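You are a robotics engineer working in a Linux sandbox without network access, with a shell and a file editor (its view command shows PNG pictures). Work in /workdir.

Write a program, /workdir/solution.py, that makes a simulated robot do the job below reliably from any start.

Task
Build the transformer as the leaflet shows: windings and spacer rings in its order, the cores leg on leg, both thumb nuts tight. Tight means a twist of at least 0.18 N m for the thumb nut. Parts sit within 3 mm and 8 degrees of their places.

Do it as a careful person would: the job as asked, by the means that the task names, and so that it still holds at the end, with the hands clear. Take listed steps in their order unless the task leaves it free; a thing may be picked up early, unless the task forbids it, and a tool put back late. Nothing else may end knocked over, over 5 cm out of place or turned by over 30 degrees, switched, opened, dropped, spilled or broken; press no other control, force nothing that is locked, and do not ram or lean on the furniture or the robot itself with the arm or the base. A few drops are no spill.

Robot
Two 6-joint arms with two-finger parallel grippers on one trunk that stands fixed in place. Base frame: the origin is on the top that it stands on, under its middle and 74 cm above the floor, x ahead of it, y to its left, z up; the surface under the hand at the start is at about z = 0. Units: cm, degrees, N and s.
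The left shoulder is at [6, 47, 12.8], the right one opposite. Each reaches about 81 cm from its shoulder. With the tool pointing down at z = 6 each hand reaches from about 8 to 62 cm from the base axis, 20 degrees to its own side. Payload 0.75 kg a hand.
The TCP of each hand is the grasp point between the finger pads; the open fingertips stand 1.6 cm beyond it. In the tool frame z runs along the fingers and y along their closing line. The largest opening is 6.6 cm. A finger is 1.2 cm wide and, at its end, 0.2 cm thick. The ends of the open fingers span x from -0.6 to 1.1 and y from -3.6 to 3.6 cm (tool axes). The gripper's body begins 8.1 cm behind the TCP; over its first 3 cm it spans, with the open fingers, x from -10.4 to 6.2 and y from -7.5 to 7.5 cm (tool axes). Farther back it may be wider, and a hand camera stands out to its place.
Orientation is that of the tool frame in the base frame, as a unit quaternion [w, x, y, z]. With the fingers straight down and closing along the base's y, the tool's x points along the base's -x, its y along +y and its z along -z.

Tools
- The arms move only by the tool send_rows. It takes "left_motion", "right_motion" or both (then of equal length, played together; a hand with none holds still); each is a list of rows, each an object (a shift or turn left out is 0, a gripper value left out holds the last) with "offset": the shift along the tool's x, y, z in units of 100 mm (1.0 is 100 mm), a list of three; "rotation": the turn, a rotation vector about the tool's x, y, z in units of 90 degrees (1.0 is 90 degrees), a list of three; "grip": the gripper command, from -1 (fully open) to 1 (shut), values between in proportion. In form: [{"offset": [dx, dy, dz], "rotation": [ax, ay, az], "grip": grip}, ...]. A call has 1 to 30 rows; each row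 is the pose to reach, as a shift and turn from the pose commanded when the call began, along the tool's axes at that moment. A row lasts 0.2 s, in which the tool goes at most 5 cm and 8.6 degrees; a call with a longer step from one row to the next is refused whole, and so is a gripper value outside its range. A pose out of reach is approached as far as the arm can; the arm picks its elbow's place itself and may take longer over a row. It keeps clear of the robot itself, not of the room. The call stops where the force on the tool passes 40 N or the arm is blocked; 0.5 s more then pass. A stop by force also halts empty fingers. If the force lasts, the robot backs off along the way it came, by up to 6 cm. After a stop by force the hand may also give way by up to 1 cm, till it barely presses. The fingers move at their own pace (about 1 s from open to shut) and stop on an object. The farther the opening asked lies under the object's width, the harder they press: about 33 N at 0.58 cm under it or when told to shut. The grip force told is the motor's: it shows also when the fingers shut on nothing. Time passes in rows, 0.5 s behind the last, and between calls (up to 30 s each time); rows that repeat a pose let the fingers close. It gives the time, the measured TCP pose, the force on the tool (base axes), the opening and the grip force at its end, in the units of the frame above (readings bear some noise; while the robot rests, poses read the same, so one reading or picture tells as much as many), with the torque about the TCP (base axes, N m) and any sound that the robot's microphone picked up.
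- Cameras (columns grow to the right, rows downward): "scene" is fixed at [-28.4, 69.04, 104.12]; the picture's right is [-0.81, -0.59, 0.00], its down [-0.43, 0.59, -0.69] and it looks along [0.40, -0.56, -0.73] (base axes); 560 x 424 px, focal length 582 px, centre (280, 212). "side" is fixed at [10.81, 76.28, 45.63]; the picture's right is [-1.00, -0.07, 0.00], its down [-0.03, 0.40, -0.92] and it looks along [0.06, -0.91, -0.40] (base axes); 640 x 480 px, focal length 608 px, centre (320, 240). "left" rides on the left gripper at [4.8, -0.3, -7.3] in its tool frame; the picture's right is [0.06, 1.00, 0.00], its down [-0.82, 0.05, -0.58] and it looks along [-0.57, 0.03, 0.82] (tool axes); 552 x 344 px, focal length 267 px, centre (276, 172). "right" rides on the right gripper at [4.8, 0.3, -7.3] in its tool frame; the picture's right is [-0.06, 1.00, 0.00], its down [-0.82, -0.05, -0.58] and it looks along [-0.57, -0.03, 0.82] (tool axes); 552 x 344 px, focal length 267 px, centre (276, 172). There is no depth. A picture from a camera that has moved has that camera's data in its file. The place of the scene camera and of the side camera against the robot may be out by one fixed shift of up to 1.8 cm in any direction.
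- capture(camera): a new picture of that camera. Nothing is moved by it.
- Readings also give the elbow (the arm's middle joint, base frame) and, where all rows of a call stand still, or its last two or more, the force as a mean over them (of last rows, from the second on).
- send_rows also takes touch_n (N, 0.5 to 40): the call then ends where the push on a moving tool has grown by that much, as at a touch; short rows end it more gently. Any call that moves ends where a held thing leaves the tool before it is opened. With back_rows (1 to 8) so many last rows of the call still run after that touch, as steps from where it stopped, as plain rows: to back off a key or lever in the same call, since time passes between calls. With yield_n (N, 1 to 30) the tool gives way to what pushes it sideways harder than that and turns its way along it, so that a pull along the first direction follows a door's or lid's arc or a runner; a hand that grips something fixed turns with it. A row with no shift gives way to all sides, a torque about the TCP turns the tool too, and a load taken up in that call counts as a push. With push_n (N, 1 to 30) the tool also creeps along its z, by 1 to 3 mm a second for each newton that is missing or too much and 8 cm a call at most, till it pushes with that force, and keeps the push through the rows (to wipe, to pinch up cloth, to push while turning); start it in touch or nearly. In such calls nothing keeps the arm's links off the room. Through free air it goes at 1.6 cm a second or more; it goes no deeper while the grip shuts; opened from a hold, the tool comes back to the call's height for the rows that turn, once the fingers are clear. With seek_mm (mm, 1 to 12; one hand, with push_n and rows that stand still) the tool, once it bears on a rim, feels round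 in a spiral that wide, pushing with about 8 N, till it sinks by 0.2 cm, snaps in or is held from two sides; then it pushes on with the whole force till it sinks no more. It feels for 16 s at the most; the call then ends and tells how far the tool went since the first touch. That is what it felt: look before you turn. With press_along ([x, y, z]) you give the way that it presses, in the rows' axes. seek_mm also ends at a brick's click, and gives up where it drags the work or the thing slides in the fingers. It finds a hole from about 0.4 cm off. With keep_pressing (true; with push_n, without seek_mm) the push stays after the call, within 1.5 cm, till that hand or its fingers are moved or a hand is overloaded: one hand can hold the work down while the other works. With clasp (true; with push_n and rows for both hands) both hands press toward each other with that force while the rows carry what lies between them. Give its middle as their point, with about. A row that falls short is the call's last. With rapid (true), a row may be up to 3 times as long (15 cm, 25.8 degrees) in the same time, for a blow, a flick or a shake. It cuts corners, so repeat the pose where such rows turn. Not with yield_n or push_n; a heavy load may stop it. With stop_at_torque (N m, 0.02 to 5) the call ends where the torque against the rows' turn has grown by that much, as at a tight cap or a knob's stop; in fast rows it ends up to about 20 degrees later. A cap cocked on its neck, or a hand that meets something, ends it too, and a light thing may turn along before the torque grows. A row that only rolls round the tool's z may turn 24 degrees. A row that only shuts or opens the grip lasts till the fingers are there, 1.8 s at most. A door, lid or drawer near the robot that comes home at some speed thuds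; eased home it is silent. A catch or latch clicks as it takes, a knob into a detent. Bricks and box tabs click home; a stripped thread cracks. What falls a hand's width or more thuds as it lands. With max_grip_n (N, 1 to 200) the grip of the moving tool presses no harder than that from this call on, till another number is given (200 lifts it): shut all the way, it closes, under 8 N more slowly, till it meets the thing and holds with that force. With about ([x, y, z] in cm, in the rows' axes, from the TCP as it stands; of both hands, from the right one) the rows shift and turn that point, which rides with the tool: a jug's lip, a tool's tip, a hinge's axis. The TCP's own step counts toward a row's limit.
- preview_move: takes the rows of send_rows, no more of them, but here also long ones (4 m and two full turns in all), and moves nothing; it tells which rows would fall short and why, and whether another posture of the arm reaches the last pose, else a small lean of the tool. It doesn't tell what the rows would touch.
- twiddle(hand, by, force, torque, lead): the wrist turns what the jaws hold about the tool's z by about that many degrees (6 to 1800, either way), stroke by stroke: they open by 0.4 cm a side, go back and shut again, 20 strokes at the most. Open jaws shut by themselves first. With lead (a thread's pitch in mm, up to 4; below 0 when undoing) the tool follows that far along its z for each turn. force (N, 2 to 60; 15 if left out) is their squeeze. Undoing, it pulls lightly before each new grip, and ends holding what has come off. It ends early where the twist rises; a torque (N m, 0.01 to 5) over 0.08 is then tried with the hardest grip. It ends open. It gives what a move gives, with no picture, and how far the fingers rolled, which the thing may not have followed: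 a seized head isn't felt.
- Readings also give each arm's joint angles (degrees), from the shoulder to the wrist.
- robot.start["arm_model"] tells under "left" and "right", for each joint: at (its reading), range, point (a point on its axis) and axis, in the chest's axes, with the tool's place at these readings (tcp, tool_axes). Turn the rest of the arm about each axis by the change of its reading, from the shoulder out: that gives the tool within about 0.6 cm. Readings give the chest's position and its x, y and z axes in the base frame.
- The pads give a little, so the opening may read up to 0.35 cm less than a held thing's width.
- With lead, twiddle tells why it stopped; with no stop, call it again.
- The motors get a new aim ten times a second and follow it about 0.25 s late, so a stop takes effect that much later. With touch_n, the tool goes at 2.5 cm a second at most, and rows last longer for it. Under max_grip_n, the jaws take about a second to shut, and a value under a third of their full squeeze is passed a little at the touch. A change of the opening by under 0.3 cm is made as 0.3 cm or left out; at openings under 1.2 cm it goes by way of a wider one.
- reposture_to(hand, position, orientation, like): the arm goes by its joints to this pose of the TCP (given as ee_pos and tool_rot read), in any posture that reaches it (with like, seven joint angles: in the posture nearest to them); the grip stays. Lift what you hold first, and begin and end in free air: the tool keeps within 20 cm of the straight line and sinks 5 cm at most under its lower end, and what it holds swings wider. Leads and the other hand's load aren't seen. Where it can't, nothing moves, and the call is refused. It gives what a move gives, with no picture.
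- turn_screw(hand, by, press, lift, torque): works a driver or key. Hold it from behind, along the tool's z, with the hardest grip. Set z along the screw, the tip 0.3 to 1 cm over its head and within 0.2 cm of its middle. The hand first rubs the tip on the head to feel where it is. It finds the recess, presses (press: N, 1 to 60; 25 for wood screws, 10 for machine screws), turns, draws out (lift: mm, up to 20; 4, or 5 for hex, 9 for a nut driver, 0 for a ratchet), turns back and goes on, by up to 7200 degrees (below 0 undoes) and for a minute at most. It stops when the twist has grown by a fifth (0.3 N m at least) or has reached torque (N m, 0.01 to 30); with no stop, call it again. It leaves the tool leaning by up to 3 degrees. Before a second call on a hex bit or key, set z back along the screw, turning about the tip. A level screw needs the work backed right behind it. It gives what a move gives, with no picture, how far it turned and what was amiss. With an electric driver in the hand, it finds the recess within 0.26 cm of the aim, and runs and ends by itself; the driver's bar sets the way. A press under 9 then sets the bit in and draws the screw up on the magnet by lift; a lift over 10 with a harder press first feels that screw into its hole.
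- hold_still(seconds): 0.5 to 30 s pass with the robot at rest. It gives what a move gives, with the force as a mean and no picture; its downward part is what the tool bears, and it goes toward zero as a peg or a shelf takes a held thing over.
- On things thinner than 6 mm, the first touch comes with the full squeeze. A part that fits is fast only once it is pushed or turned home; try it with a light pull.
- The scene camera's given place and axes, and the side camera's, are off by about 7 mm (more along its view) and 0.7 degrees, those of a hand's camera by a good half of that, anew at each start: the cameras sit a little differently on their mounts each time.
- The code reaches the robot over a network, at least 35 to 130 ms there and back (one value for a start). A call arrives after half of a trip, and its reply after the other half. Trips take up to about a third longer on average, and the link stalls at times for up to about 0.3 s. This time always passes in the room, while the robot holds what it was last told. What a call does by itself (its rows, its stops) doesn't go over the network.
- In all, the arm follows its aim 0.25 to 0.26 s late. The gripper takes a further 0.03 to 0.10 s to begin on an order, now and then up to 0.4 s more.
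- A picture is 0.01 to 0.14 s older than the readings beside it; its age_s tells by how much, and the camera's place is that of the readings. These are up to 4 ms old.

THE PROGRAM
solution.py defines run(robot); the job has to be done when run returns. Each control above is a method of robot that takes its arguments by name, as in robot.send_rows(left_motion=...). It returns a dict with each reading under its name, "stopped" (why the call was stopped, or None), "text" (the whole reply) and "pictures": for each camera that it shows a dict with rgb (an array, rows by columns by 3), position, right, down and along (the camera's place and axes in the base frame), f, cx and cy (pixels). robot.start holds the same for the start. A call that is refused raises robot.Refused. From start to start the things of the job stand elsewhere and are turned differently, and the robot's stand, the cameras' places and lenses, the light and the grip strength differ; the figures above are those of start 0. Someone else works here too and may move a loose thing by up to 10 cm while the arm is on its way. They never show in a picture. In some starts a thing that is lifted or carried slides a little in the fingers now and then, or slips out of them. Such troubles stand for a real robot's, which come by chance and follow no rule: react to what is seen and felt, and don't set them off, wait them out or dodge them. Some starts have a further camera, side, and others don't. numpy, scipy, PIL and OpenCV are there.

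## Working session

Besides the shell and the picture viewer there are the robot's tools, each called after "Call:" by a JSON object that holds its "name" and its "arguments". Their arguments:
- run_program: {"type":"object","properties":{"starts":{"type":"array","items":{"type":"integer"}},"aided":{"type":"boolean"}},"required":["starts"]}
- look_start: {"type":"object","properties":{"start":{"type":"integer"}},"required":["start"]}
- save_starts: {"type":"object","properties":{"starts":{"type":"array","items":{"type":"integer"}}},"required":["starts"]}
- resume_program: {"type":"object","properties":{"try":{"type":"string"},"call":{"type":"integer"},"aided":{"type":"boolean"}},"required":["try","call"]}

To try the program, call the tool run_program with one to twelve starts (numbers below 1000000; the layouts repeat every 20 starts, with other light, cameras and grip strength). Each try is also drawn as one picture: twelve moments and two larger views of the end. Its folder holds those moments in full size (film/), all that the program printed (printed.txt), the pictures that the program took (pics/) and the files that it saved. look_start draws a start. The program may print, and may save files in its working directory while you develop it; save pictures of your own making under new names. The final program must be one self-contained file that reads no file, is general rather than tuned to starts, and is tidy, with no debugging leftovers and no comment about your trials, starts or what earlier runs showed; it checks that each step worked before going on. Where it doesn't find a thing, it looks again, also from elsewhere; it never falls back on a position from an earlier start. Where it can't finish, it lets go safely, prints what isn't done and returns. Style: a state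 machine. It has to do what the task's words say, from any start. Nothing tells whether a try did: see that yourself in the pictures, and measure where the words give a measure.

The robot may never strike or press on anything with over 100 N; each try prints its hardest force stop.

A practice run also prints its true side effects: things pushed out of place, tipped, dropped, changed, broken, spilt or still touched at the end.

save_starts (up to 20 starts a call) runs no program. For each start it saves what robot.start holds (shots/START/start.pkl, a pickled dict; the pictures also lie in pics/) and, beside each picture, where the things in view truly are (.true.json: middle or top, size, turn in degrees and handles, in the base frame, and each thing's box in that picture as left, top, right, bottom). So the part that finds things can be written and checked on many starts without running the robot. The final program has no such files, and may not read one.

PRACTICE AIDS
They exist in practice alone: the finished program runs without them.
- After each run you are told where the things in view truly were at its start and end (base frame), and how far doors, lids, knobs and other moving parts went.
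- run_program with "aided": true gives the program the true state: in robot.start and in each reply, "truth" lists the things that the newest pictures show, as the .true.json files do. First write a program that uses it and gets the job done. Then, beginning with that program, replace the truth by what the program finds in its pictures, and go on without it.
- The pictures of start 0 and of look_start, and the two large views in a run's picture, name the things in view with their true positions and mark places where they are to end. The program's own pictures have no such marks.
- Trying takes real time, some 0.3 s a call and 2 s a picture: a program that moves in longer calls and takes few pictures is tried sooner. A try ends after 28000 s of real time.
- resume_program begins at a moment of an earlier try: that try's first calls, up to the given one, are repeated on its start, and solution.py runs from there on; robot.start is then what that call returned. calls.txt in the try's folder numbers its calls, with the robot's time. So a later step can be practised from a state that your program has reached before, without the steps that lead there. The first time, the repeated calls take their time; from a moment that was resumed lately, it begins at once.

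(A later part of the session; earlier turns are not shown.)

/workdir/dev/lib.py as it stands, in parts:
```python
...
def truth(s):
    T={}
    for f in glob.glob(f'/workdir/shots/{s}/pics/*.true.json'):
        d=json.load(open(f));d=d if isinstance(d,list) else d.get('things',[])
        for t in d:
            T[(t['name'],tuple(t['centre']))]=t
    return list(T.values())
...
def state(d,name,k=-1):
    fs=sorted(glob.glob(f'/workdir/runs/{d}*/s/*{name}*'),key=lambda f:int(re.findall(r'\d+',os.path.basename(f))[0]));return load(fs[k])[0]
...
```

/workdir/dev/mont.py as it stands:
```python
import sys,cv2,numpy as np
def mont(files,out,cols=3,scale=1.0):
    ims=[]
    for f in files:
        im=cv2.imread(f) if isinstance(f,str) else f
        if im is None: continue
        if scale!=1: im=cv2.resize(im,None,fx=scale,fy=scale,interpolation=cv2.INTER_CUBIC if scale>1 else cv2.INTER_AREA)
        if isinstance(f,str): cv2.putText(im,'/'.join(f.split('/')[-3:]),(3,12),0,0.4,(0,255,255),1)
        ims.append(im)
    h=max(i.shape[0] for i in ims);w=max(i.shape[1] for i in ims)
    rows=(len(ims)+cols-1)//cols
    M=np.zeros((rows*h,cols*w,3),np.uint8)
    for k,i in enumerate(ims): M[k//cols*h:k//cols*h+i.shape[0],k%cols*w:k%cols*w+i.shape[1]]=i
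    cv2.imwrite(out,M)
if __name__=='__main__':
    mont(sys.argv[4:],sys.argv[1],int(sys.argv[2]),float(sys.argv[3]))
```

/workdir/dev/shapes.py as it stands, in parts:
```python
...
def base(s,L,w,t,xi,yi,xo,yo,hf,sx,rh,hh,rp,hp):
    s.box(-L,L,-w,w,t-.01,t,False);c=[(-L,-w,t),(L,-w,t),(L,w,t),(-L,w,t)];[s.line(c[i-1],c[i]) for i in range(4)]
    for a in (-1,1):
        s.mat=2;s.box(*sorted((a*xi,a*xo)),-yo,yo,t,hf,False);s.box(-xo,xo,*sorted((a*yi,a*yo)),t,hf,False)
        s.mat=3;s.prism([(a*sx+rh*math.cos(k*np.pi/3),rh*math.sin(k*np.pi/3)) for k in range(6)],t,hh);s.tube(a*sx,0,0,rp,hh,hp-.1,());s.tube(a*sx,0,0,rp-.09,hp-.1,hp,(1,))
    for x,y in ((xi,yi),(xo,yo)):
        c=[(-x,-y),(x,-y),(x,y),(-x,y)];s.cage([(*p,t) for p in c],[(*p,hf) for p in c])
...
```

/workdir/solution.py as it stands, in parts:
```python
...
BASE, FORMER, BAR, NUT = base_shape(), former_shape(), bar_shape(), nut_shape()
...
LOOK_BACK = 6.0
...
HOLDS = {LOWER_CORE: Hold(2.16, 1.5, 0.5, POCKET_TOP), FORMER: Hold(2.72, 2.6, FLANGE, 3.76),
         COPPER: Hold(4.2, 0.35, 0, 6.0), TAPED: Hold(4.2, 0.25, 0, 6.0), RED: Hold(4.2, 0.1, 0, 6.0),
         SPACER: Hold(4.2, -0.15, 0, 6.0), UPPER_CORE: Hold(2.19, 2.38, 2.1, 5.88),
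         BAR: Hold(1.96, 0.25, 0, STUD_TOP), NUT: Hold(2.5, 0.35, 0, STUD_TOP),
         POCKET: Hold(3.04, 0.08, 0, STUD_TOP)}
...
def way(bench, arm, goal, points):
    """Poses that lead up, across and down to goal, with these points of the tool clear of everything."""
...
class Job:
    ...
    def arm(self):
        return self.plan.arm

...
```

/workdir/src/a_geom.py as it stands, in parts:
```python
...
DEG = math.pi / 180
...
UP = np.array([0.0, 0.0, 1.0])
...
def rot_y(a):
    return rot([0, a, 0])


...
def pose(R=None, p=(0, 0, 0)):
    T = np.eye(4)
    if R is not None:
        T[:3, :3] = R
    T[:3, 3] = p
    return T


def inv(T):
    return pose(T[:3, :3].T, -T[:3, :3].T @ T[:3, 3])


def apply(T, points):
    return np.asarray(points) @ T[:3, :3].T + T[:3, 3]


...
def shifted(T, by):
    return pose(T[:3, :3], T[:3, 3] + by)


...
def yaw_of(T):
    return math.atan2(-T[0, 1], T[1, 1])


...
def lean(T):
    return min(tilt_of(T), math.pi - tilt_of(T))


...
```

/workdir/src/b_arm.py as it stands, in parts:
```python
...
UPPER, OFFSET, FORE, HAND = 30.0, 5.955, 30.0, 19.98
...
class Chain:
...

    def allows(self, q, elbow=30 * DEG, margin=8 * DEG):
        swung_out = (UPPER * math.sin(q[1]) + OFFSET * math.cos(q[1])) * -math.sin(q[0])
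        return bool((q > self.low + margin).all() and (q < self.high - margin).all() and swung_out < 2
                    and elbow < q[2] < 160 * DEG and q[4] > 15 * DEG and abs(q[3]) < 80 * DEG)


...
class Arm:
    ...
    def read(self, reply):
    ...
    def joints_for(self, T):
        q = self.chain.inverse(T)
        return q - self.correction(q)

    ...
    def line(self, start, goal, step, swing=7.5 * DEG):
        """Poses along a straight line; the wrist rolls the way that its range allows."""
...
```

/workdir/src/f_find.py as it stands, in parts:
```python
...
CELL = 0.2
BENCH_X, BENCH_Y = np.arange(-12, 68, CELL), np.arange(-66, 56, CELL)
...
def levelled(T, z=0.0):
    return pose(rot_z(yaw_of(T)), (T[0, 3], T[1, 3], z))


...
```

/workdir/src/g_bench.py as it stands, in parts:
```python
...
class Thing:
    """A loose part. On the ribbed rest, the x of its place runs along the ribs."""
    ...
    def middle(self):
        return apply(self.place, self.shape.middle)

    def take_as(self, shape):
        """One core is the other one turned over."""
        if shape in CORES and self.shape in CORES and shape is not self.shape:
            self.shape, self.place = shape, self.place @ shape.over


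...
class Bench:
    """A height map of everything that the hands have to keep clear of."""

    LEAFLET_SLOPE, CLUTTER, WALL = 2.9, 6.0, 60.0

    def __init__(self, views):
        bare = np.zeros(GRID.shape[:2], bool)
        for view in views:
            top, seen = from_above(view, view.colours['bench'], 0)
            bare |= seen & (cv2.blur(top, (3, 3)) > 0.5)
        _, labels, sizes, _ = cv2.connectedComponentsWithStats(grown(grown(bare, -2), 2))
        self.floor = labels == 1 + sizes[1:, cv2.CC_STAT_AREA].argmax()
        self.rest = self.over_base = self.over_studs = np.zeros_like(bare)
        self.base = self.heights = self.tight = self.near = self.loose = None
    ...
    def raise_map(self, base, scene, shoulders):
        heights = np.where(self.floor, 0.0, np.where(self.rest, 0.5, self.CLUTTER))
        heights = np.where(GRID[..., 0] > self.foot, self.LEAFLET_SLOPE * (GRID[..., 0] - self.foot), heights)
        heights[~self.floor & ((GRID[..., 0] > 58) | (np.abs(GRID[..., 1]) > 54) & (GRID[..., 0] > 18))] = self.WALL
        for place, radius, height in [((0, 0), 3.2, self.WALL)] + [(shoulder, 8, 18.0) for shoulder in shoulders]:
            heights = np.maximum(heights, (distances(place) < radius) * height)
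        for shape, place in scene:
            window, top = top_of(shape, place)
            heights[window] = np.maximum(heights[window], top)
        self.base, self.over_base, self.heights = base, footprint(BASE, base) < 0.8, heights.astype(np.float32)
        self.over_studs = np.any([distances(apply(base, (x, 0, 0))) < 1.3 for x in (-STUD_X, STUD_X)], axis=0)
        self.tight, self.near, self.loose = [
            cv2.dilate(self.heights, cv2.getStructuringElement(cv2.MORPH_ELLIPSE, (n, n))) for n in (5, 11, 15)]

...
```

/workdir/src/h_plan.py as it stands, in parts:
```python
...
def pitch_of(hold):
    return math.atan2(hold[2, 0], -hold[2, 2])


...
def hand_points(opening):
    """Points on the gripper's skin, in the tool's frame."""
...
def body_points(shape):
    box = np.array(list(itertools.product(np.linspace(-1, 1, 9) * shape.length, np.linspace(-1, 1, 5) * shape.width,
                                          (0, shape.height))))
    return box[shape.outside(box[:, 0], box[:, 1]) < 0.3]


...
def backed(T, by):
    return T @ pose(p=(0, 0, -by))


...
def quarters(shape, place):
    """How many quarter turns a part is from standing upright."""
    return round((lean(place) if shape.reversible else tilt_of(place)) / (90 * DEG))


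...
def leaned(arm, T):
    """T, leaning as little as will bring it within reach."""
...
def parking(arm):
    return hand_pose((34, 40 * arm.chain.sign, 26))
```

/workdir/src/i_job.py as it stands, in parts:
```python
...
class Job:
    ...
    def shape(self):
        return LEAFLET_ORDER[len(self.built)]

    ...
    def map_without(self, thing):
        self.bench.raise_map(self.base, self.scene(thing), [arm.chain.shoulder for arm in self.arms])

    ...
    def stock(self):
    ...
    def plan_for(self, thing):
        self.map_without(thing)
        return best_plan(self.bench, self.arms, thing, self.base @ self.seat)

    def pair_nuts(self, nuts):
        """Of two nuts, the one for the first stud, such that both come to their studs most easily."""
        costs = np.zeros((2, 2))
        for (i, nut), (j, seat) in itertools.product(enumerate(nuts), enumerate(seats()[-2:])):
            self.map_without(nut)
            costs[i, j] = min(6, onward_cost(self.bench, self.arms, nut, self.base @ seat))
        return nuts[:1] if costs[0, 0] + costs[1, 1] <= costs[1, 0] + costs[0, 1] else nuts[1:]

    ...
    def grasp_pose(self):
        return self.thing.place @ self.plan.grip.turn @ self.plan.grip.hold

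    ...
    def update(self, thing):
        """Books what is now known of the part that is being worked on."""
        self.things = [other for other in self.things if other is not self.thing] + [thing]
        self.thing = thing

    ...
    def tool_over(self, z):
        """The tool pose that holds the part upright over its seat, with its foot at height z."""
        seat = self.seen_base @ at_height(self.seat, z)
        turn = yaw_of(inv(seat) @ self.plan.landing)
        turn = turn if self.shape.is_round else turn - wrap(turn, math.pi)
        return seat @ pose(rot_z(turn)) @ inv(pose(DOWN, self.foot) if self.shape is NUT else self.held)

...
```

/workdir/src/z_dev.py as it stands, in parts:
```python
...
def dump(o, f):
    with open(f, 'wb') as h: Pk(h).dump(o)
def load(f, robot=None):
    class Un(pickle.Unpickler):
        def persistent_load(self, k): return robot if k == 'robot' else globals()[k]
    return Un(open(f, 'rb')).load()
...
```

```bash
cd /workdir && export OMP_NUM_THREADS=1 && cat > dev/tplan.py <<'E'
exec(open('/workdir/dev/lib.py').read())
def upgrade(job):
    for k,v in dict(decoys=[],slack=[],twists=[],rolled=0.,leeway=0).items():
        if not hasattr(job,k): setattr(job,k,v)
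    for t in job.things:
        if not hasattr(t,'inspected'): t.inspected=False
    return job
def play(job):
    job.built=[]
    while len(job.built)<11:
        t0=time.process_time();sh=job.shape
        for t in job.things: t.take_as(sh)
        things=[t for t in job.things if t.shape is sh]
        least = min(quarters(thing.shape, thing.place) for thing in things)
        things = [thing for thing in things if quarters(thing.shape, thing.place) == least]
        if sh is NUT and len(things)==2: things=job.pair_nuts(things)
        plan,job.thing=min([(job.plan_for(t),t) for t in things],key=lambda o:o[0].cost)
        if plan is NO_PLAN: print(' ',sh.name,'NO PLAN',job.thing.middle);job.things.remove(job.thing);job.built.append((sh,job.seat));continue
        g=plan.grip;t1=time.process_time()-t0
        print('  %-15s %-5s cost %4.1f pitch %3.0f'%(sh.name,g.arm.side,plan.cost,pitch_of(g.hold)/DEG),'' if plan.direct else 'RELAY',g.opening,job.thing.middle[:2],'' if plan.direct else plan.landing[:2,3],'%.1fs'%t1,end=' ')
        job.plan=plan;arm=g.arm
        T=job.grasp_pose();arm.q=arm.joints_for(parking(arm));t0=time.process_time()
        try:
            job.map_without(None);p=way(job.bench,arm,backed(T,LOOK_BACK),hand_points(7),HIGH)
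            job.map_without(job.thing);job.held=inv(g.hold);job.seen_base=job.base
            arm.q=arm.joints_for(leaned(arm,shifted(T,UP*LOW)))
            goal=leaned(arm,job.tool_over(HOLDS[sh].entry+1.8)) if plan.direct else leaned(arm,shifted(plan.landing@g.hold,UP*2))
            p=way(job.bench,arm,goal,np.vstack([hand_points(round(g.width)),apply(job.held,body_points(sh))]),LOW)
            print('way %.1fs'%(time.process_time()-t0),' '.join('%.0f'%apply(T,job.foot)[2] for T in p[::2]))
        except Trouble as e: print('TROUBLE',e)
        job.held=None
        if plan.direct: job.things.remove(job.thing);job.built.append((sh,job.seat))
        else: job.update(Thing(sh,plan.landing@pose(rot_y(0))) if lean(plan.landing)<.1 else Thing(sh,levelled(plan.landing)))
if __name__=='__main__':
  for d in sys.argv[1:]:
    job=upgrade(state(d,'choose',0));print(d,'base',job.base[:2,3],yaw_of(job.base)/DEG);play(job)
E
python3 dev/tplan.py 026_start51 026_start40 2>&1 | cut -c1-220
```

```text
026_start51 base [ 6.73 23.12] 91.96629283260745
  lower core      left  cost 17.6 pitch 135 RELAY 6.6 [28.64 33.57] [22.08 -1.92] 0.7s way 0.3s 6 6 6 6 6 6 5 5 5 5 4
  lower core      left  cost  0.0 pitch   0  4.4 [22.08 -1.92]  0.0s way 0.3s 3 3 3 3 3 3 3 3 3 3 3
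  coil former     left  cost  0.4 pitch  10  4.9 [38.57 32.68]  0.3s way 0.3s 3 3 3 3 3 3 3 3 3 5 5
  copper winding  left  cost  0.3 pitch  10  6.4 [22.2   5.44]  0.3s way 0.2s 3 3 3 3 3 3 4 7 7 8
  spacer ring     left  cost  1.5 pitch  10  6.4 [29.77 -9.57]  0.2s way 0.4s 4 3 3 3 3 3 3 3 3 3 5 8 8 8
  taped winding   left  cost  0.4 pitch  10  6.4 [28.62 22.18]  0.2s way 0.2s 3 3 3 3 3 7 7
  spacer ring     left  cost  2.9 pitch  20  6.4 [ 26.21 -15.87]  0.1s way 0.4s 4 3 3 3 3 3 3 3 3 3 3 3 5 8 8 8
  red winding     right cost  2.1 pitch   0 RELAY 6.4 [ 36.02 -13.16] [21.  0.] 0.4s way 0.2s 4 3 3 3 3 3 3
  red winding     left  cost  0.0 pitch   0  6.4 [21.  0.]  0.3s way 0.2s 3 3 3 3 3 3 3 5 7 8 8
Traceback (most recent call last):
  File "/workdir/dev/tplan.py", line 36, in <module>
    job=upgrade(state(d,'choose',0));print(d,'base',job.base[:2,3],yaw_of(job.base)/DEG);play(job)
                                                                                         ~~~~^^^^^
  File "/workdir/dev/tplan.py", line 14, in play
    least = min(quarters(thing.shape, thing.place) for thing in things)
ValueError: min() iterable argument is empty
```

```bash
cd /workdir && export OMP_NUM_THREADS=1 && dev/lg 026_start51 | head -40 | cut -c1-600; python3 - <<'E'
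exec(open('dev/lib.py').read())
for t in truth(11): print(t['name'],t.get('centre'),t.get('yaw'),t.get('tilt'))
j=state('026_start51','choose',0)
for t in j.things: print(t.shape.name,t.place[:3,3],yaw_of(t.place)/DEG)
E
```

```text
[0] survey
[32] calibrate
look left [ 4.19 19.15 21.66] [np.float64(0.99)]
look left [ 3.77 18.9  20.71] [np.float64(0.98)]
look left [ 6.5  20.03 20.81] [np.float64(0.99)]
look left [ 9.27 19.   20.71] [np.float64(1.0)]
look left [ 8.84 19.23 21.66] [np.float64(0.98)]
look right [ 8.64 -0.48 21.83] [np.float64(0.97)]
look right [ 9.16 12.28 22.52] [np.float64(0.97)]
[49] stock
errors [array([-0.66, -1.07,  0.13,  1.33, -0.77,  2.02,  0.11, -0.02,  0.01, -0.04, -0.07,  0.02, -0.01]), array([ 0.02, -0.46,  0.19,  1.13, -1.73, -1.18,  0.02,  0.  , -0.01,  0.  , -0.04, -0.23,  
[('lower core', [10.2, 4.2, 0.0]), ('upper core', [28.6, 33.6, 0.0]), ('spacer ring', [26.2, -15.9, 1.4]), ('spacer ring', [29.8, -9.6, 1.4]), ('thumb nut', [30.1, 0.8, 0.0]), ('thumb nut', [36.7, 7.4
[49] choose
[49] slide_base
[49] choose
TROUBLE no hand can get at the lower core
[49] recover
[49] choose
[49] search_all
 found [10.2   4.16  0.  ] 0.9981496848772858
[81] choose
TROUBLE no hand can get at the lower core
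[81] recover
[81] choose
[81] search_all
 found [10.23  4.36  0.  ] 0.9862307913945778
[113] choose
TROUBLE no hand can get at the lower core
[113] recover
[113] choose
[113] search_all
 found [10.17  4.2   0.  ] 0.9931800172650854
[145] choose
TROUBLE no hand can get at the lower core
[145] recover
[145] choose
[145] search_all
 found [10.23  4.13  0.  ] 0.9972084696966869
[177] choose
TROUBLE no hand can get at the lower core
upper core [28.64 33.57  0.  ] 103.95549085979046
spacer ring [ 26.21 -15.87   1.4 ] 152.31439450482617
spacer ring [29.77 -9.57  1.4 ] 153.05265580155807
thumb nut [30.14  0.82  0.  ] 0.02647663399847473
thumb nut [36.7   7.42  0.  ] 3.4576522302679513
red winding [ 36.02 -13.16   1.4 ] 151.32172015236196
coil former [38.57 32.68  0.  ] 6.502718060670038
copper winding [22.2   5.44  0.  ] 9.29533950846422
taped winding [28.62 22.18  0.  ] -2.055695857179132
clamp bar [ 40.63 -31.15   0.  ] 21.243097259460246
```

```bash
cd /workdir && export OMP_NUM_THREADS=1 && ls shots; ls runs/026_start51/s | grep -v -E 'choose|recover'; cat >> dev/tplan.py <<'E'
E
python3 - <<'E'
import re
s=open('dev/tplan.py').read()
s=s.replace("job=upgrade(state(d,'choose',0));print","job=stocked(d);print")
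s=s.replace("def play(job):","""def stocked(d):
    f='/workdir/dev/stocked_%s.pkl'%d
    if os.path.exists(f): return load(f)
    fs=sorted([f for f in glob.glob(f'/workdir/runs/{d}/s/*.pkl') if '_' not in os.path.basename(f)],key=lambda f:int(os.path.basename(f)[:-4]))
    job=upgrade(load(fs[-1])[0]);t0=time.process_time();job.stock();print('stock %.0fs'%(time.process_time()-t0));job.views=[];dump(job,f);return job
def play(job):""")
open('dev/tplan.py','w').write(s)
E
python3 dev/tplan.py 026_start51 026_start40 2>&1 | cut -c1-420
```

```text
0
1
10
11
12
13
14
15
16
17
18
19
2
3
4
5
6
7
8
9
32.pkl
49.pkl
errors [array([-0.66, -1.08,  0.13,  1.32, -0.77,  2.02,  0.11, -0.02,  0.01, -0.04, -0.07,  0.02, -0.01]), array([ 0.02, -0.47,  0.19,  1.13, -1.73, -1.18,  0.02,  0.  , -0.01,  0.  , -0.04, -0.23,  0.02])] base [ 6.73 23.12] 91.96582402303355
[('lower core', [10.2, 4.2, 0.0]), ('upper core', [28.6, 33.6, 0.0]), ('spacer ring', [26.2, -15.9, 1.4]), ('thumb nut', [30.1, 0.8, 0.0]), ('spacer ring', [29.8, -9.6, 1.4]), ('thumb nut', [36.7, 7.4, 0.0]), ('red winding', [36.0, -13.2, 1.4]), ('coil former', [38.6, 32.7, 0.0]), ('copper winding', [22.2, 5.4, 0.0]), ('taped winding', [28.6, 22.2, 0.0]), ('clamp bar', [40.6, -31.2, 0.0])]
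stock 11s
026_start51 base [ 6.73 23.12] 91.96582402303355
  lower core NO PLAN [10.18  4.19  1.54]
  coil former     left  cost  0.4 pitch  10  4.9 [38.57 32.68]  0.3s way 0.3s 3 3 3 3 3 3 3 3 3 3 3 5 5
  copper winding  left  cost  0.3 pitch  10  6.4 [22.2   5.45]  0.3s way 0.2s 3 3 3 3 3 3 4 7 7 8
  spacer ring     left  cost  1.5 pitch  10  6.4 [29.77 -9.57]  0.2s way 0.4s 4 3 3 3 3 3 3 3 3 3 5 8 8 8
  taped winding   left  cost  0.4 pitch  10  6.4 [28.61 22.18]  0.2s way 0.2s 3 3 3 3 3 7 7
  spacer ring     left  cost  2.9 pitch  20  6.4 [ 26.21 -15.87]  0.1s way 0.4s 4 3 3 3 3 3 3 3 3 3 3 3 5 8 8 8
  red winding     right cost  2.1 pitch   0 RELAY 6.4 [ 36.02 -13.16] [21.  0.] 0.5s way 0.2s 4 3 3 3 3 3 3
  red winding     left  cost  0.0 pitch   0  6.4 [21.  0.]  0.3s way 0.3s 3 3 3 3 3 3 3 5 7 8 8
  upper core      left  cost  0.4 pitch  10  4.4 [28.64 33.57]  0.0s way 0.2s 3 3 3 3 3 3 3 7 7
  clamp bar       right cost  2.4 pitch   0 RELAY 4.2 [ 40.63 -31.15] [21. -3.] 0.4s way 0.3s 3 3 3 3 3 3 3 3 3 3 3
  clamp bar       left  cost  0.4 pitch  10  4.2 [21. -3.]  0.0s way 0.3s 3 3 3 3 3 3 3 3 3 6 10 11
  thumb nut       left  cost  0.0 pitch   0  4.7 [30.14  0.82]  0.5s way 0.3s 3 3 3 3 3 3 3 8 10
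  thumb nut NO PLAN [36.7   7.42  0.65]
errors [array([-0.59,  0.55, -0.42,  1.62,  0.57, -0.61, -0.04,  0.  , -0.04,  0.02, -0.12,  0.1 ,  0.08]), array([ 1.4 ,  0.12,  0.31, -4.2 , -0.72, -2.28, -0.02, -0.01,  0.  , -0.01, -0.07, -0.22, -0.09])] base [30.16  2.21] 105.71654872096532
[('lower core', [15.5, -2.6, 0.0]), ('upper core', [12.0, 25.3, 0.0]), ('spacer ring', [32.7, -17.4, 1.4]), ('taped winding', [23.5, 20.3, 0.0]), ('spacer ring', [32.7, -10.2, 1.4]), ('clamp bar', [13.3, 13.4, 0.0]), ('thumb nut', [21.8, -27.3, 0.0]), ('thumb nut', [19.3, -14.6, 0.0]), ('coil former', [40.7, 4.4, 0.0]), ('red winding', [39.9, -10.2, 1.4]), ('copper winding', [33.9, 17.1, 0.0])]
stock 13s
026_start40 base [30.16  2.21] 105.71654872096532
  lower core      right cost  0.1 pitch   0  4.4 [15.53 -2.64]  0.1s way 0.3s 3 3 3 3 3 3 3 3
  coil former     left  cost  0.1 pitch   0  4.9 [40.66  4.43]  0.3s way 0.3s 3 3 3 3 4 5 5 5 5
  copper winding  left  cost  0.0 pitch   0  6.4 [33.92 17.06]  0.2s way 0.2s 3 3 3 3 4 6 7 8
  spacer ring     right cost  0.1 pitch   0  6.4 [ 32.71 -17.42]  0.3s way 0.3s 4 3 3 3 3 3 3 3 3 3 3 4 7 7 7
  taped winding   left  cost  0.0 pitch   0  6.4 [23.48 20.26]  0.2s way 0.2s 3 3 3 5 5 3 4 6 7 8
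  spacer ring     right cost  0.5 pitch   0  6.4 [ 32.7  -10.23]  0.2s way 0.3s 4 3 3 3 3 3 3 3 3 3 3 3 3 4 7 7 7
  red winding     right cost  0.1 pitch   0  6.4 [ 39.89 -10.23]  0.1s way 0.3s 4 3 3 3 3 3 2 4 7 7
  upper core      left  cost  0.4 pitch  10  4.4 [12.  25.3]  0.0s way 0.3s 3 3 3 3 3 3 3 3 3 5 7 8
  clamp bar       left  cost  0.0 pitch   0  4.2 [13.34 13.36]  0.0s way 0.3s 3 3 3 3 3 3 3 8 10
  thumb nut       right cost  0.0 pitch   0  4.7 [ 19.33 -14.6 ]  0.4s way 0.2s 3 3 3 4 9 10
  thumb nut       right cost  2.1 pitch   0 RELAY 4.7 [ 21.8  -27.31] [21.  0.] 0.3s way 0.2s 3 3 3 3 3 3 3 3 3
  thumb nut       left  cost  0.0 pitch   0  4.7 [21.  0.]  0.4s way 0.3s 3 4 8 10 11
```

```bash
cd /workdir && ls shots/11 shots/11/pics; python3 - <<'E'
import cv2,glob,numpy as np
ims=[cv2.imread(f) for f in sorted(glob.glob('shots/11/pics/*.png')) if 'scene' in f or 'side' in f]
ims=[cv2.resize(i,None,fx=1.25*560/i.shape[1],fy=1.25*560/i.shape[1],interpolation=cv2.INTER_CUBIC) for i in ims]
h=min(i.shape[0] for i in ims)
cv2.imwrite('/tmp/a.png',np.hstack([i[:h] for i in ims]))
E
python3 -c "
import json,glob
for f in glob.glob('/workdir/shots/11/pics/*scene*.true.json'):
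    d=json.load(open(f));print(str(d)[:2500])"
```

```text
shots/11:
pics
start.pkl

shots/11/pics:
000_left.json
000_left.png
000_right.json
000_right.png
000_scene.json
000_scene.png
000_side.json
000_side.png
```

View /tmp/a.png

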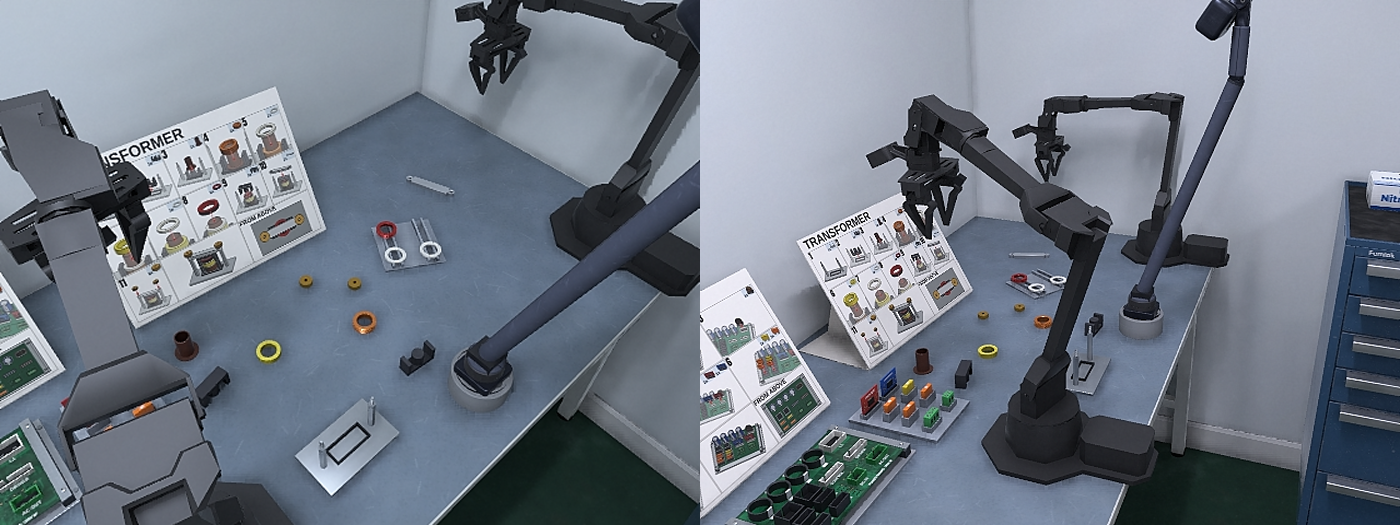

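```bash
cd /workdir && python3 - <<'E'
import cv2,glob,numpy as np,json
out=[]
for s in (11,0,4,5,13,14,16,18):
    try: j=json.load(open(f'shots/{s}/pics/000_side.json'))
    except: continue
    im=cv2.imread(f'shots/{s}/pics/000_side.png');k=3
    im=cv2.resize(((im/255.)**.7*255).astype(np.uint8),None,fx=k,fy=k,interpolation=cv2.INTER_CUBIC)
    R=np.array([j['right'],j['down'],j['along']]);P=np.array(j['position'])
    def pr(p):
        c=R@(np.array(p)-P);return (int((c[0]/c[2]*j['f']+j['cx'])*k),int((c[1]/c[2]*j['f']+j['cy'])*k))
    for z in range(0,31,5): cv2.line(im,pr((-15,0,z)),pr((10,0,z)),(0,255,255),1)
    for x in range(-15,11,5): cv2.line(im,pr((x,0,0)),pr((x,0,30)),(0,255,0) if x else (0,0,255),1)
    u,v=pr((-2,0,13));out.append(im[max(v-330,0):v+330,u-230:u+230])
    if len(out)==3:break
h=min(i.shape[0] for i in out);cv2.imwrite('/tmp/a.png',np.hstack([i[-h:] for i in out]))
E
```

```text
(no output)
```

View /tmp/a.png

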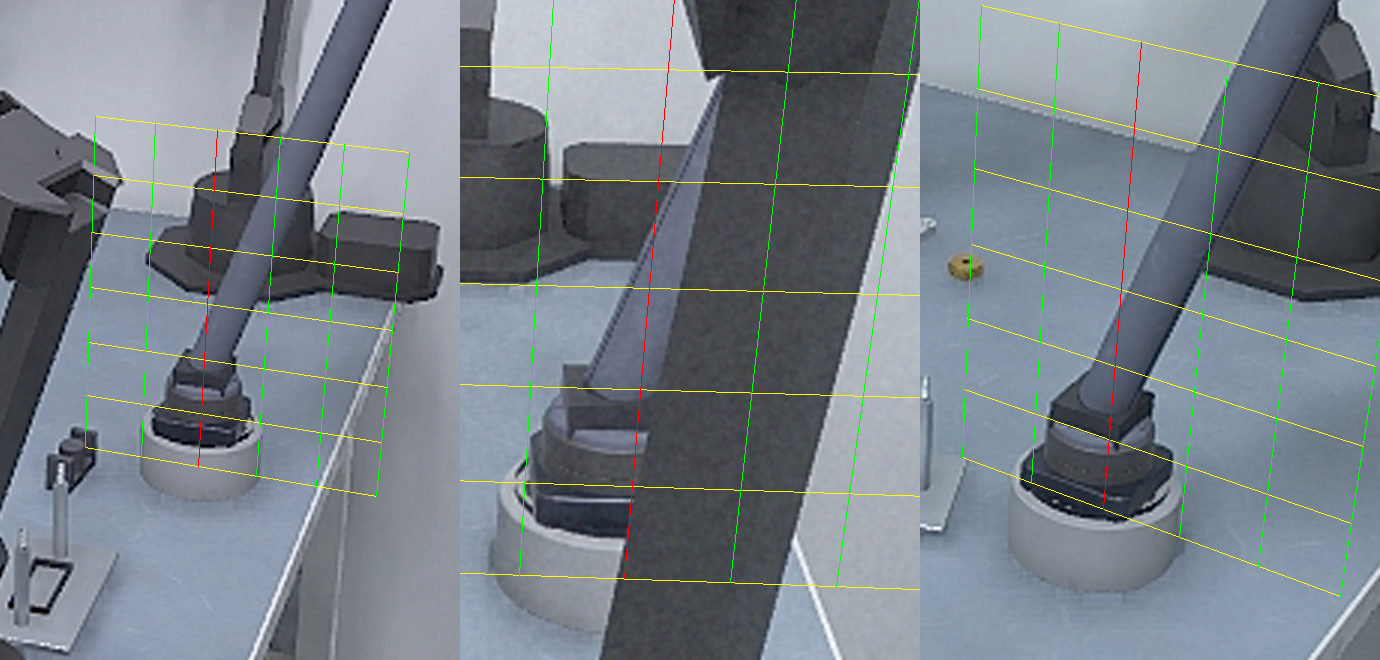

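```bash
cd /workdir && export OMP_NUM_THREADS=1 && python3 - <<'E'
exec(open('dev/lib.py').read())
for s in range(20):
    E,B=pickle.load(open(f'dev/cal{s}.pkl','rb'));S=pickle.load(open(f'shots/{s}/start.pkl','rb'))
    print(s,B[:2,3],'%.0f'%(yaw_of(B)/DEG),np.round(S['pictures']['scene']['position']), np.round(S['arm_model']['right']['point'][1],1))
for d in ('40','44','45','51','53','54','56','58'):
    j=state('026_start'+d,'choose',0);f=j.bench.floor;print(d,[ (x,BENCH_Y[f[int((x+12)/CELL)].argmax()].round(1)) for x in (15,20,25,30,40)])
E
```

```text
0 [30.26  2.18] 106 [-28.  69. 104.] [  6. -47.   0.]
1 [30.   -0.41] 151 [-18.  73.  94.] [  6. -47.   0.]
2 [23.32 -2.74] 96 [-24.  53.  71.] [  6. -47.   0.]
3 [ 33.21 -13.23] 19 [-66.  75. 128.] [  6. -47.   0.]
4 [16.01  3.93] 21 [32. 73. 60.] [  6. -47.   0.]
5 [ 35.68 -10.22] 63 [-19.  62.  79.] [  6. -47.   0.]
6 [27.65  6.34] 19 [-31.  63.  64.] [  6. -47.   0.]
7 [22.87 -1.2 ] 63 [ -7. -40.  83.] [  6. -47.   0.]
8 [32.06 -6.45] 49 [-12.  41.  79.] [  6. -47.   0.]
9 [27.98  3.49] 115 [-9.  0. 62.] [  6. -47.   0.]
10 [29.56 -6.06] 45 [-34.  53.  87.] [  6. -47.   0.]
11 [ 6.4  23.07] 91 [-24.  49.  85.] [  6. -47.   0.]
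12 [27.44  5.73] 6 [ -6. -43.  95.] [  6. -47.   0.]
13 [39.74 -1.17] 174 [60. 95. 78.] [  6. -47.   0.]
14 [29.74  0.21] 123 [-37.  49.  65.] [  6. -47.   0.]
15 [25.85 -6.65] 73 [-18.  36.  72.] [  6. -47.   0.]
16 [31.76 -6.05] 7 [-11.  36.  88.] [  6. -47.   0.]
17 [30.3   2.73] 47 [-23.  40.  81.] [  6. -47.   0.]
18 [33.13 -0.58] 178 [ 39. 108.  77.] [  6. -47.   0.]
19 [22.78  0.5 ] 26 [41. 92. 92.] [  6. -47.   0.]
40 [(15, np.float64(-57.8)), (20, np.float64(-57.8)), (25, np.float64(-57.6)), (30, np.float64(-57.6)), (40, np.float64(-57.6))]
44 [(15, np.float64(-57.2)), (20, np.float64(-57.2)), (25, np.float64(-57.2)), (30, np.float64(-57.0)), (40, np.float64(-57.0))]
45 [(15, np.float64(-66.0)), (20, np.float64(-65.2)), (25, np.float64(-66.0)), (30, np.float64(-66.0)), (40, np.float64(-66.0))]
51 [(15, np.float64(-57.8)), (20, np.float64(-57.8)), (25, np.float64(-57.8)), (30, np.float64(-57.6)), (40, np.float64(-57.6))]
53 [(15, np.float64(-62.2)), (20, np.float64(-61.2)), (25, np.float64(-62.0)), (30, np.float64(-62.8)), (40, np.float64(-65.2))]
54 [(15, np.float64(-59.8)), (20, np.float64(-58.6)), (25, np.float64(-59.4)), (30, np.float64(-60.2)), (40, np.float64(-62.8))]
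56 [(15, np.float64(-58.4)), (20, np.float64(-57.8)), (25, np.float64(-57.4)), (30, np.float64(-59.0)), (40, np.float64(-61.6))]
58 [(15, np.float64(-57.8)), (20, np.float64(-57.8)), (25, np.float64(-57.8)), (30, np.float64(-57.8)), (40, np.float64(-57.8))]
```

```bash
cd /workdir && export OMP_NUM_THREADS=1 && python3 - <<'E'
import re
s=open('src/g_bench.py').read()
s=s.replace("""        for place, radius, height in [((0, 0), 3.2, self.WALL)] + [(shoulder, 8, 18.0) for shoulder in shoulders]:""",
"""        for place, radius, height in self.MAST + [(shoulder, 8, 18.0) for shoulder in shoulders]:""")
s=s.replace("""    LEAFLET_SLOPE, CLUTTER, WALL = 2.9, 6.0, 60.0
""","""    LEAFLET_SLOPE, CLUTTER, WALL = 2.9, 6.0, 60.0
    MAST = [((0, 0), 3.3, 10.0), ((-1, 0), 2.3, WALL), ((-5, 0), 3.0, WALL)]
""")
open('src/g_bench.py','w').write(s)
s=open('src/b_arm.py').read()
s=s.replace("""    def allows(self, q, elbow=30 * DEG, margin=8 * DEG):
        swung_out = (UPPER * math.sin(q[1]) + OFFSET * math.cos(q[1])) * -math.sin(q[0])
        return bool((q > self.low + margin).all() and (q < self.high - margin).all() and swung_out < 2
""","""    def allows(self, q, elbow=30 * DEG, margin=8 * DEG):
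        \"\"\"Whether a posture keeps off the joints' limits, and the elbow off the wall on the right.\"\"\"
        swung_out = (UPPER * math.sin(q[1]) + OFFSET * math.cos(q[1])) * -math.sin(q[0])
        return bool((q > self.low + margin).all() and (q < self.high - margin).all() and swung_out < 8 + 6 * self.sign
""")
open('src/b_arm.py','w').write(s)
E
(python3 dev/tplan.py 026_start51 026_start44 026_start45 026_start53 > /tmp/o1 2>&1 &  python3 dev/tplan.py 026_start54 026_start56 026_start58 > /tmp/o2 2>&1; wait); cat /tmp/o1 /tmp/o2 | grep -v -E '^(errors|\[|stock)' | cut -c1-170
```

```text
026_start51 base [ 6.73 23.12] 91.96582402303355
  lower core      left  cost  3.0 pitch   0  4.4 [10.18  4.19]  0.1s TROUBLE no clear way for the left hand
  coil former     left  cost  0.1 pitch   0  4.9 [38.57 32.68]  0.3s way 0.3s 3 3 3 3 3 3 3 2 2 2 2 5 5
  copper winding  left  cost  0.0 pitch   0  6.4 [22.2   5.45]  0.3s way 0.3s 3 3 3 3 3 3 4 7 7 8
  spacer ring     left  cost  1.4 pitch -10  6.4 [29.77 -9.57]  0.3s way 0.4s 4 3 3 3 3 3 3 3 3 3 3 5 8 8
  taped winding   left  cost  0.0 pitch   0  6.4 [28.61 22.18]  0.2s way 0.3s 3 3 3 3 3 7 7
  spacer ring     left  cost  2.9 pitch  20  6.4 [ 26.21 -15.87]  0.1s way 0.5s 4 3 3 3 3 3 3 3 3 3 3 3 5 8 8 8
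  red winding     right cost  2.1 pitch   0 RELAY 6.4 [ 36.02 -13.16] [21.  0.] 0.5s way 0.3s 4 3 3 3 3 3 3
  red winding     left  cost  0.0 pitch   0  6.4 [21.  0.]  0.4s way 0.3s 3 3 3 3 3 3 3 5 7 7 8
  upper core      left  cost  0.0 pitch   0  4.4 [28.64 33.57]  0.1s way 0.3s 3 3 3 3 3 3 3 7 7
  clamp bar       right cost  2.1 pitch   0 RELAY 4.2 [ 40.63 -31.15] [21. -3.] 0.1s way 0.3s 3 3 3 3 3 3 3 3 3 3 3
  clamp bar       left  cost  0.1 pitch   0  4.2 [21. -3.]  0.1s way 0.3s 3 3 3 3 3 3 3 3 3 6 10 11
  thumb nut       left  cost  0.0 pitch   0  4.7 [36.7   7.42]  0.6s way 0.3s 3 3 3 3 3 3 3 3 8 10
  thumb nut       left  cost  0.0 pitch   0  4.7 [30.14  0.82]  0.3s way 0.3s 3 3 3 3 3 3 3 3 3 3 4 9 10
026_start44 base [15.82  4.02] 20.93811311458207
  lower core      left  cost  0.5 pitch  10  4.4 [36.61 17.28]  0.0s way 0.4s 3 6 6 6 6 3 3 3 3 3 3 3
  coil former     left  cost  0.1 pitch   0  4.9 [29.55 15.73]  0.2s way 0.3s 3 3 3 3 3 3 3 3 3 3 3 5 6
  copper winding  left  cost  0.1 pitch   0  6.4 [34.6  31.13]  0.2s way 0.3s 3 3 3 3 3 3 3 3 3 3 3 3 5 7 7
  spacer ring     right cost  0.1 pitch   0  6.4 [29.44 -9.3 ]  0.3s way 0.3s 4 3 3 4 7 7
  taped winding   left  cost  0.1 pitch   0  6.4 [15.68 17.08]  0.3s way 0.3s 3 3 6 7 8
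  spacer ring     right cost  0.1 pitch   0  6.4 [29.31 -2.16]  0.2s way 0.3s 4 3 3 3 5 7 7
  red winding     right cost  0.2 pitch   0  6.4 [36.5  -2.07]  0.2s way 0.4s 4 3 3 3 3 3 3 3 3 3 3 3 3 3 5 7 7
  upper core      left  cost  0.1 pitch   0  4.4 [10.17 31.3 ]  0.0s way 0.3s 3 3 3 3 3 3 3 3 5 7 8
  clamp bar       right cost  0.1 pitch   0  4.2 [ 32.51 -25.11]  0.0s way 0.3s 3 3 3 3 3 3 3 3 5 10 11
  thumb nut       right cost  0.0 pitch   0  4.7 [ 24.79 -25.27]  0.5s way 0.3s 3 3 3 3 3 3 3 7 10 11
  thumb nut       left  cost  0.0 pitch   0  4.7 [20.84 -5.9 ]  0.4s way 0.3s 3 3 7 10 11
026_start45 base [ 35.53 -10.26] 62.73885530706597
  lower core      left  cost  2.2 pitch   0 RELAY 4.4 [16.35 25.42] [27.  0.] 0.1s way 0.3s 3 3 3 3 4 4 4 4 4 3
  lower core      right cost  0.1 pitch   0  4.4 [27.  0.]  0.1s way 0.3s 3 3 3 3 3 3
  coil former     right cost  0.0 pitch   0  4.9 [20.69 -9.32]  0.3s way 0.3s 3 3 3 5 5
  copper winding  right cost  0.0 pitch   0  6.4 [17.41  0.58]  0.4s way 0.3s 3 3 3 3 4 7 7
  spacer ring     right cost  0.0 pitch   0  6.4 [ 34.73 -35.92]  0.2s way 0.3s 4 3 3 3 3 3 3 3 3 3 3 3 6 7 7
  taped winding   left  cost  3.0 pitch  20  6.4 [47.51 13.9 ]  0.2s way 0.3s 3 3 3 3 3 3 3 6 5 3 5 7 7
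  spacer ring     right cost  0.0 pitch   0  6.4 [ 31.57 -29.4 ]  0.1s way 0.3s 4 3 3 3 3 3 3 3 3 3 6 7 7
  red winding     right cost  0.4 pitch -10  6.4 [ 38.01 -26.23]  0.1s way 0.3s 4 3 7 10 10 8
  upper core      right cost  0.4 pitch -10  4.4 [24.67  9.46]  0.0s way 0.3s 3 3 3 3 3 3 5 7 8
  clamp bar       right cost  0.0 pitch   0  4.2 [ 32.93 -48.9 ]  0.0s way 0.3s 3 3 3 3 3 3 3 3 3 8 10 10
  thumb nut       right cost  0.0 pitch   0  4.7 [ 35.32 -43.26]  0.4s way 0.3s 3 3 3 3 3 3 3 7 10
  thumb nut       right cost  2.8 pitch  20 RELAY 4.7 [ 14.5 -36.4] [21.  0.] 0.2s way 0.3s 3 3 3 3 3 3 3 3 3 3 3
  thumb nut       right cost  0.0 pitch   0  4.7 [21.  0.]  0.3s way 0.3s 3 3 3 4 9 10
026_start53 base [39.69 -1.21] 173.41906783986278
  lower core      right cost  0.2 pitch   0  4.4 [ 47.01 -13.18]  0.0s way 0.4s 3 3 3 3 3 3 3 3 3 3 3 3 3 3 3 3 3 3 3 3
  coil former     left  cost  0.4 pitch -10  4.9 [49.39 20.67]  0.3s way 0.3s 3 3 3 3 3 3 5 6
  copper winding  left  cost  0.4 pitch -10  6.4 [24.03 24.68]  0.2s way 0.3s 3 3 4 4 4 3 3 3 5 7 7
  spacer ring     right cost  0.1 pitch   0  6.4 [ 37.52 -27.08]  0.2s way 0.3s 4 3 3 3 3 3 7 7
  taped winding   right cost  0.1 pitch   0  6.4 [21.21  7.18]  0.3s way 0.3s 3 3 3 3 3 2 3 3 3 5 7 7
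  spacer ring     right cost  0.1 pitch   0  6.4 [ 37.5  -19.86]  0.1s way 0.3s 4 3 3 3 7 7
  red winding     right cost  0.2 pitch   0  6.4 [ 44.65 -19.84]  0.1s way 0.4s 4 3 3 3 3 3 3 3 3 3 3 3 3 3 3 4 5 7 7
  upper core      left  cost  0.5 pitch  10  4.4 [28.55 14.53]  0.0s way 0.3s 3 3 3 3 3 3 3 3 3 3 5 7 8
  clamp bar       right cost  0.4 pitch -10  4.2 [ 24.71 -26.69]  0.0s way 0.3s 3 3 3 3 3 3 3 8 10
  thumb nut NO PLAN [ 44.73 -36.31   0.65]
  thumb nut       right cost  0.0 pitch   0  4.7 [ 31.58 -30.69]  0.2s way 0.2s 3 3 3 3 3 3 3 4 10 11
026_start54 base [30.1  -0.05] 123.39597738855845
  lower core      left  cost  0.1 pitch   0  4.4 [14.68  5.37]  0.1s way 0.3s 3 3 3 3 3 3 3 3 3 3 3 3 3
  coil former     left  cost  0.0 pitch   0  4.9 [ 9.6  25.08]  0.3s way 0.3s 3 3 3 3 3 3 3 3 3 3 2 5 5
  copper winding  left  cost  0.0 pitch   0  6.4 [13.48 -4.29]  0.4s way 0.3s 3 3 3 4 7 7
  spacer ring     right cost  0.1 pitch   0  6.4 [ 29.2  -26.85]  0.2s way 0.3s 4 3 3 3 3 3 3 3 3 3 3 5 7 7
  taped winding   left  cost  0.0 pitch   0  6.4 [ 9.37 11.26]  0.4s way 0.3s 3 3 3 3 3 3 3 5 7 7
  spacer ring     right cost  0.1 pitch   0  6.4 [ 28.68 -19.64]  0.1s way 0.3s 4 3 3 3 3 3 3 3 3 3 5 7 7 8
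  red winding     right cost  0.2 pitch   0  6.4 [ 35.85 -19.16]  0.1s way 0.3s 4 3 3 3 3 3 5 7 7
  upper core      left  cost  0.0 pitch   0  4.4 [23.37 24.26]  0.0s way 0.3s 3 3 3 3 2 2 5 10 10 10 10
  clamp bar       right cost  0.1 pitch   0  4.2 [ 11.97 -14.58]  0.0s way 0.3s 3 3 3 3 3 6 10 11
  thumb nut       right cost  0.0 pitch   0  4.7 [ 34.99 -38.68]  0.5s way 0.3s 3 3 3 3 3 3 2 2 2 2 2 4 9 10
  thumb nut       right cost  0.0 pitch   0  4.7 [ 17.74 -24.35]  0.2s way 0.3s 3 3 3 3 3 3 3 7 10 11
026_start56 base [32.04 -6.46] 6.465521293227742
  lower core      right cost  0.1 pitch   0  4.4 [15.51 -6.17]  0.0s way 0.3s 3 3 3 3 3 3 3 3 3
  coil former     right cost  0.0 pitch   0  4.9 [23.66  2.2 ]  0.4s way 0.3s 3 3 3 5 5 5 6
  copper winding  right cost  0.4 pitch -10  6.4 [33.54  6.19]  0.3s way 0.3s 3 3 4 7 7 8
  spacer ring     right cost  0.1 pitch   0  6.4 [ 34.8  -27.84]  0.2s way 0.3s 4 3 3 3 3 7 7
  taped winding   left  cost  1.3 pitch  10  6.4 [14.03 16.54]  0.2s way 0.3s 3 3 3 3 3 3 3 3 4 4 4 3 4 7 7 8
  spacer ring     right cost  0.1 pitch   0  6.4 [ 32.29 -21.06]  0.1s way 0.2s 4 3 4 7 7
  red winding     right cost  0.2 pitch   0  6.4 [ 39.01 -18.58]  0.1s way 0.4s 4 3 3 3 3 3 3 3 3 3 3 3 3 3 3 3 5 7 7 8
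  upper core      right cost  0.4 pitch -10  4.4 [22.98  9.29]  0.0s way 0.4s 3 3 3 3 3 3 3 3 3 3 3 7 7
  clamp bar       right cost  0.1 pitch   0  4.2 [ 19.41 -19.6 ]  0.0s way 0.3s 3 3 3 3 3 4 6 10 11
  thumb nut       right cost  0.0 pitch   0  4.7 [  9.99 -22.28]  0.6s way 0.3s 3 3 3 3 3 5 10 11
  thumb nut       right cost  2.0 pitch   0  4.7 [ 9.51 -5.33]  0.6s way 0.3s 3 3 3 3 3 3 3 3 2 2 5 9 10 11
026_start58 base [33.08 -1.05] 177.57865368525927
  lower core      left  cost  0.1 pitch   0  4.4 [15.43 33.48]  0.0s way 0.3s 3 3 3 3 3 3 3 3 3 3 3 3 3
  coil former     left  cost  0.0 pitch   0  4.9 [33.88 16.95]  0.2s way 0.2s 3 3 3 3 5 5
  copper winding  left  cost  0.0 pitch   0  6.4 [18.41 11.16]  0.3s way 0.2s 3 3 3 3 3 3 5 7 7
  spacer ring     right cost  0.1 pitch   0  6.4 [ 32.38 -19.36]  0.2s way 0.2s 4 3 3 3 7 7
  taped winding   left  cost  0.2 pitch   0  6.4 [28.01  7.5 ]  0.4s way 0.3s 3 3 5 7 7 7 8
  spacer ring     right cost  0.1 pitch   0  6.4 [ 31.98 -12.15]  0.1s way 0.2s 4 4 7 7
  red winding     right cost  0.2 pitch   0  6.4 [ 39.16 -11.8 ]  0.1s way 0.4s 4 3 3 3 3 3 3 3 3 3 3 3 3 3 3 4 5 7 7
  upper core      left  cost  0.1 pitch   0  4.4 [35.14 34.13]  0.0s way 0.3s 3 3 3 3 3 3 3 3 3 3 5 7 8
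  clamp bar       right cost  0.1 pitch   0  4.2 [ 39.35 -28.6 ]  0.0s way 0.3s 3 3 3 3 3 3 3 4 8 10
  thumb nut       right cost  0.0 pitch   0  4.7 [ 20.38 -24.85]  0.5s way 0.2s 3 3 3 3 2 2 2 2 5 9 10
  thumb nut       right cost  2.5 pitch  10 RELAY 4.7 [ 6.02 -8.17] [18.  0.] 1.1s way 0.3s 3 3 3 3 3 3 3 3 3 3 3
  thumb nut       right cost  0.0 pitch   0  4.7 [18.  0.]  0.4s way 0.3s 3 4 9 10 11
```

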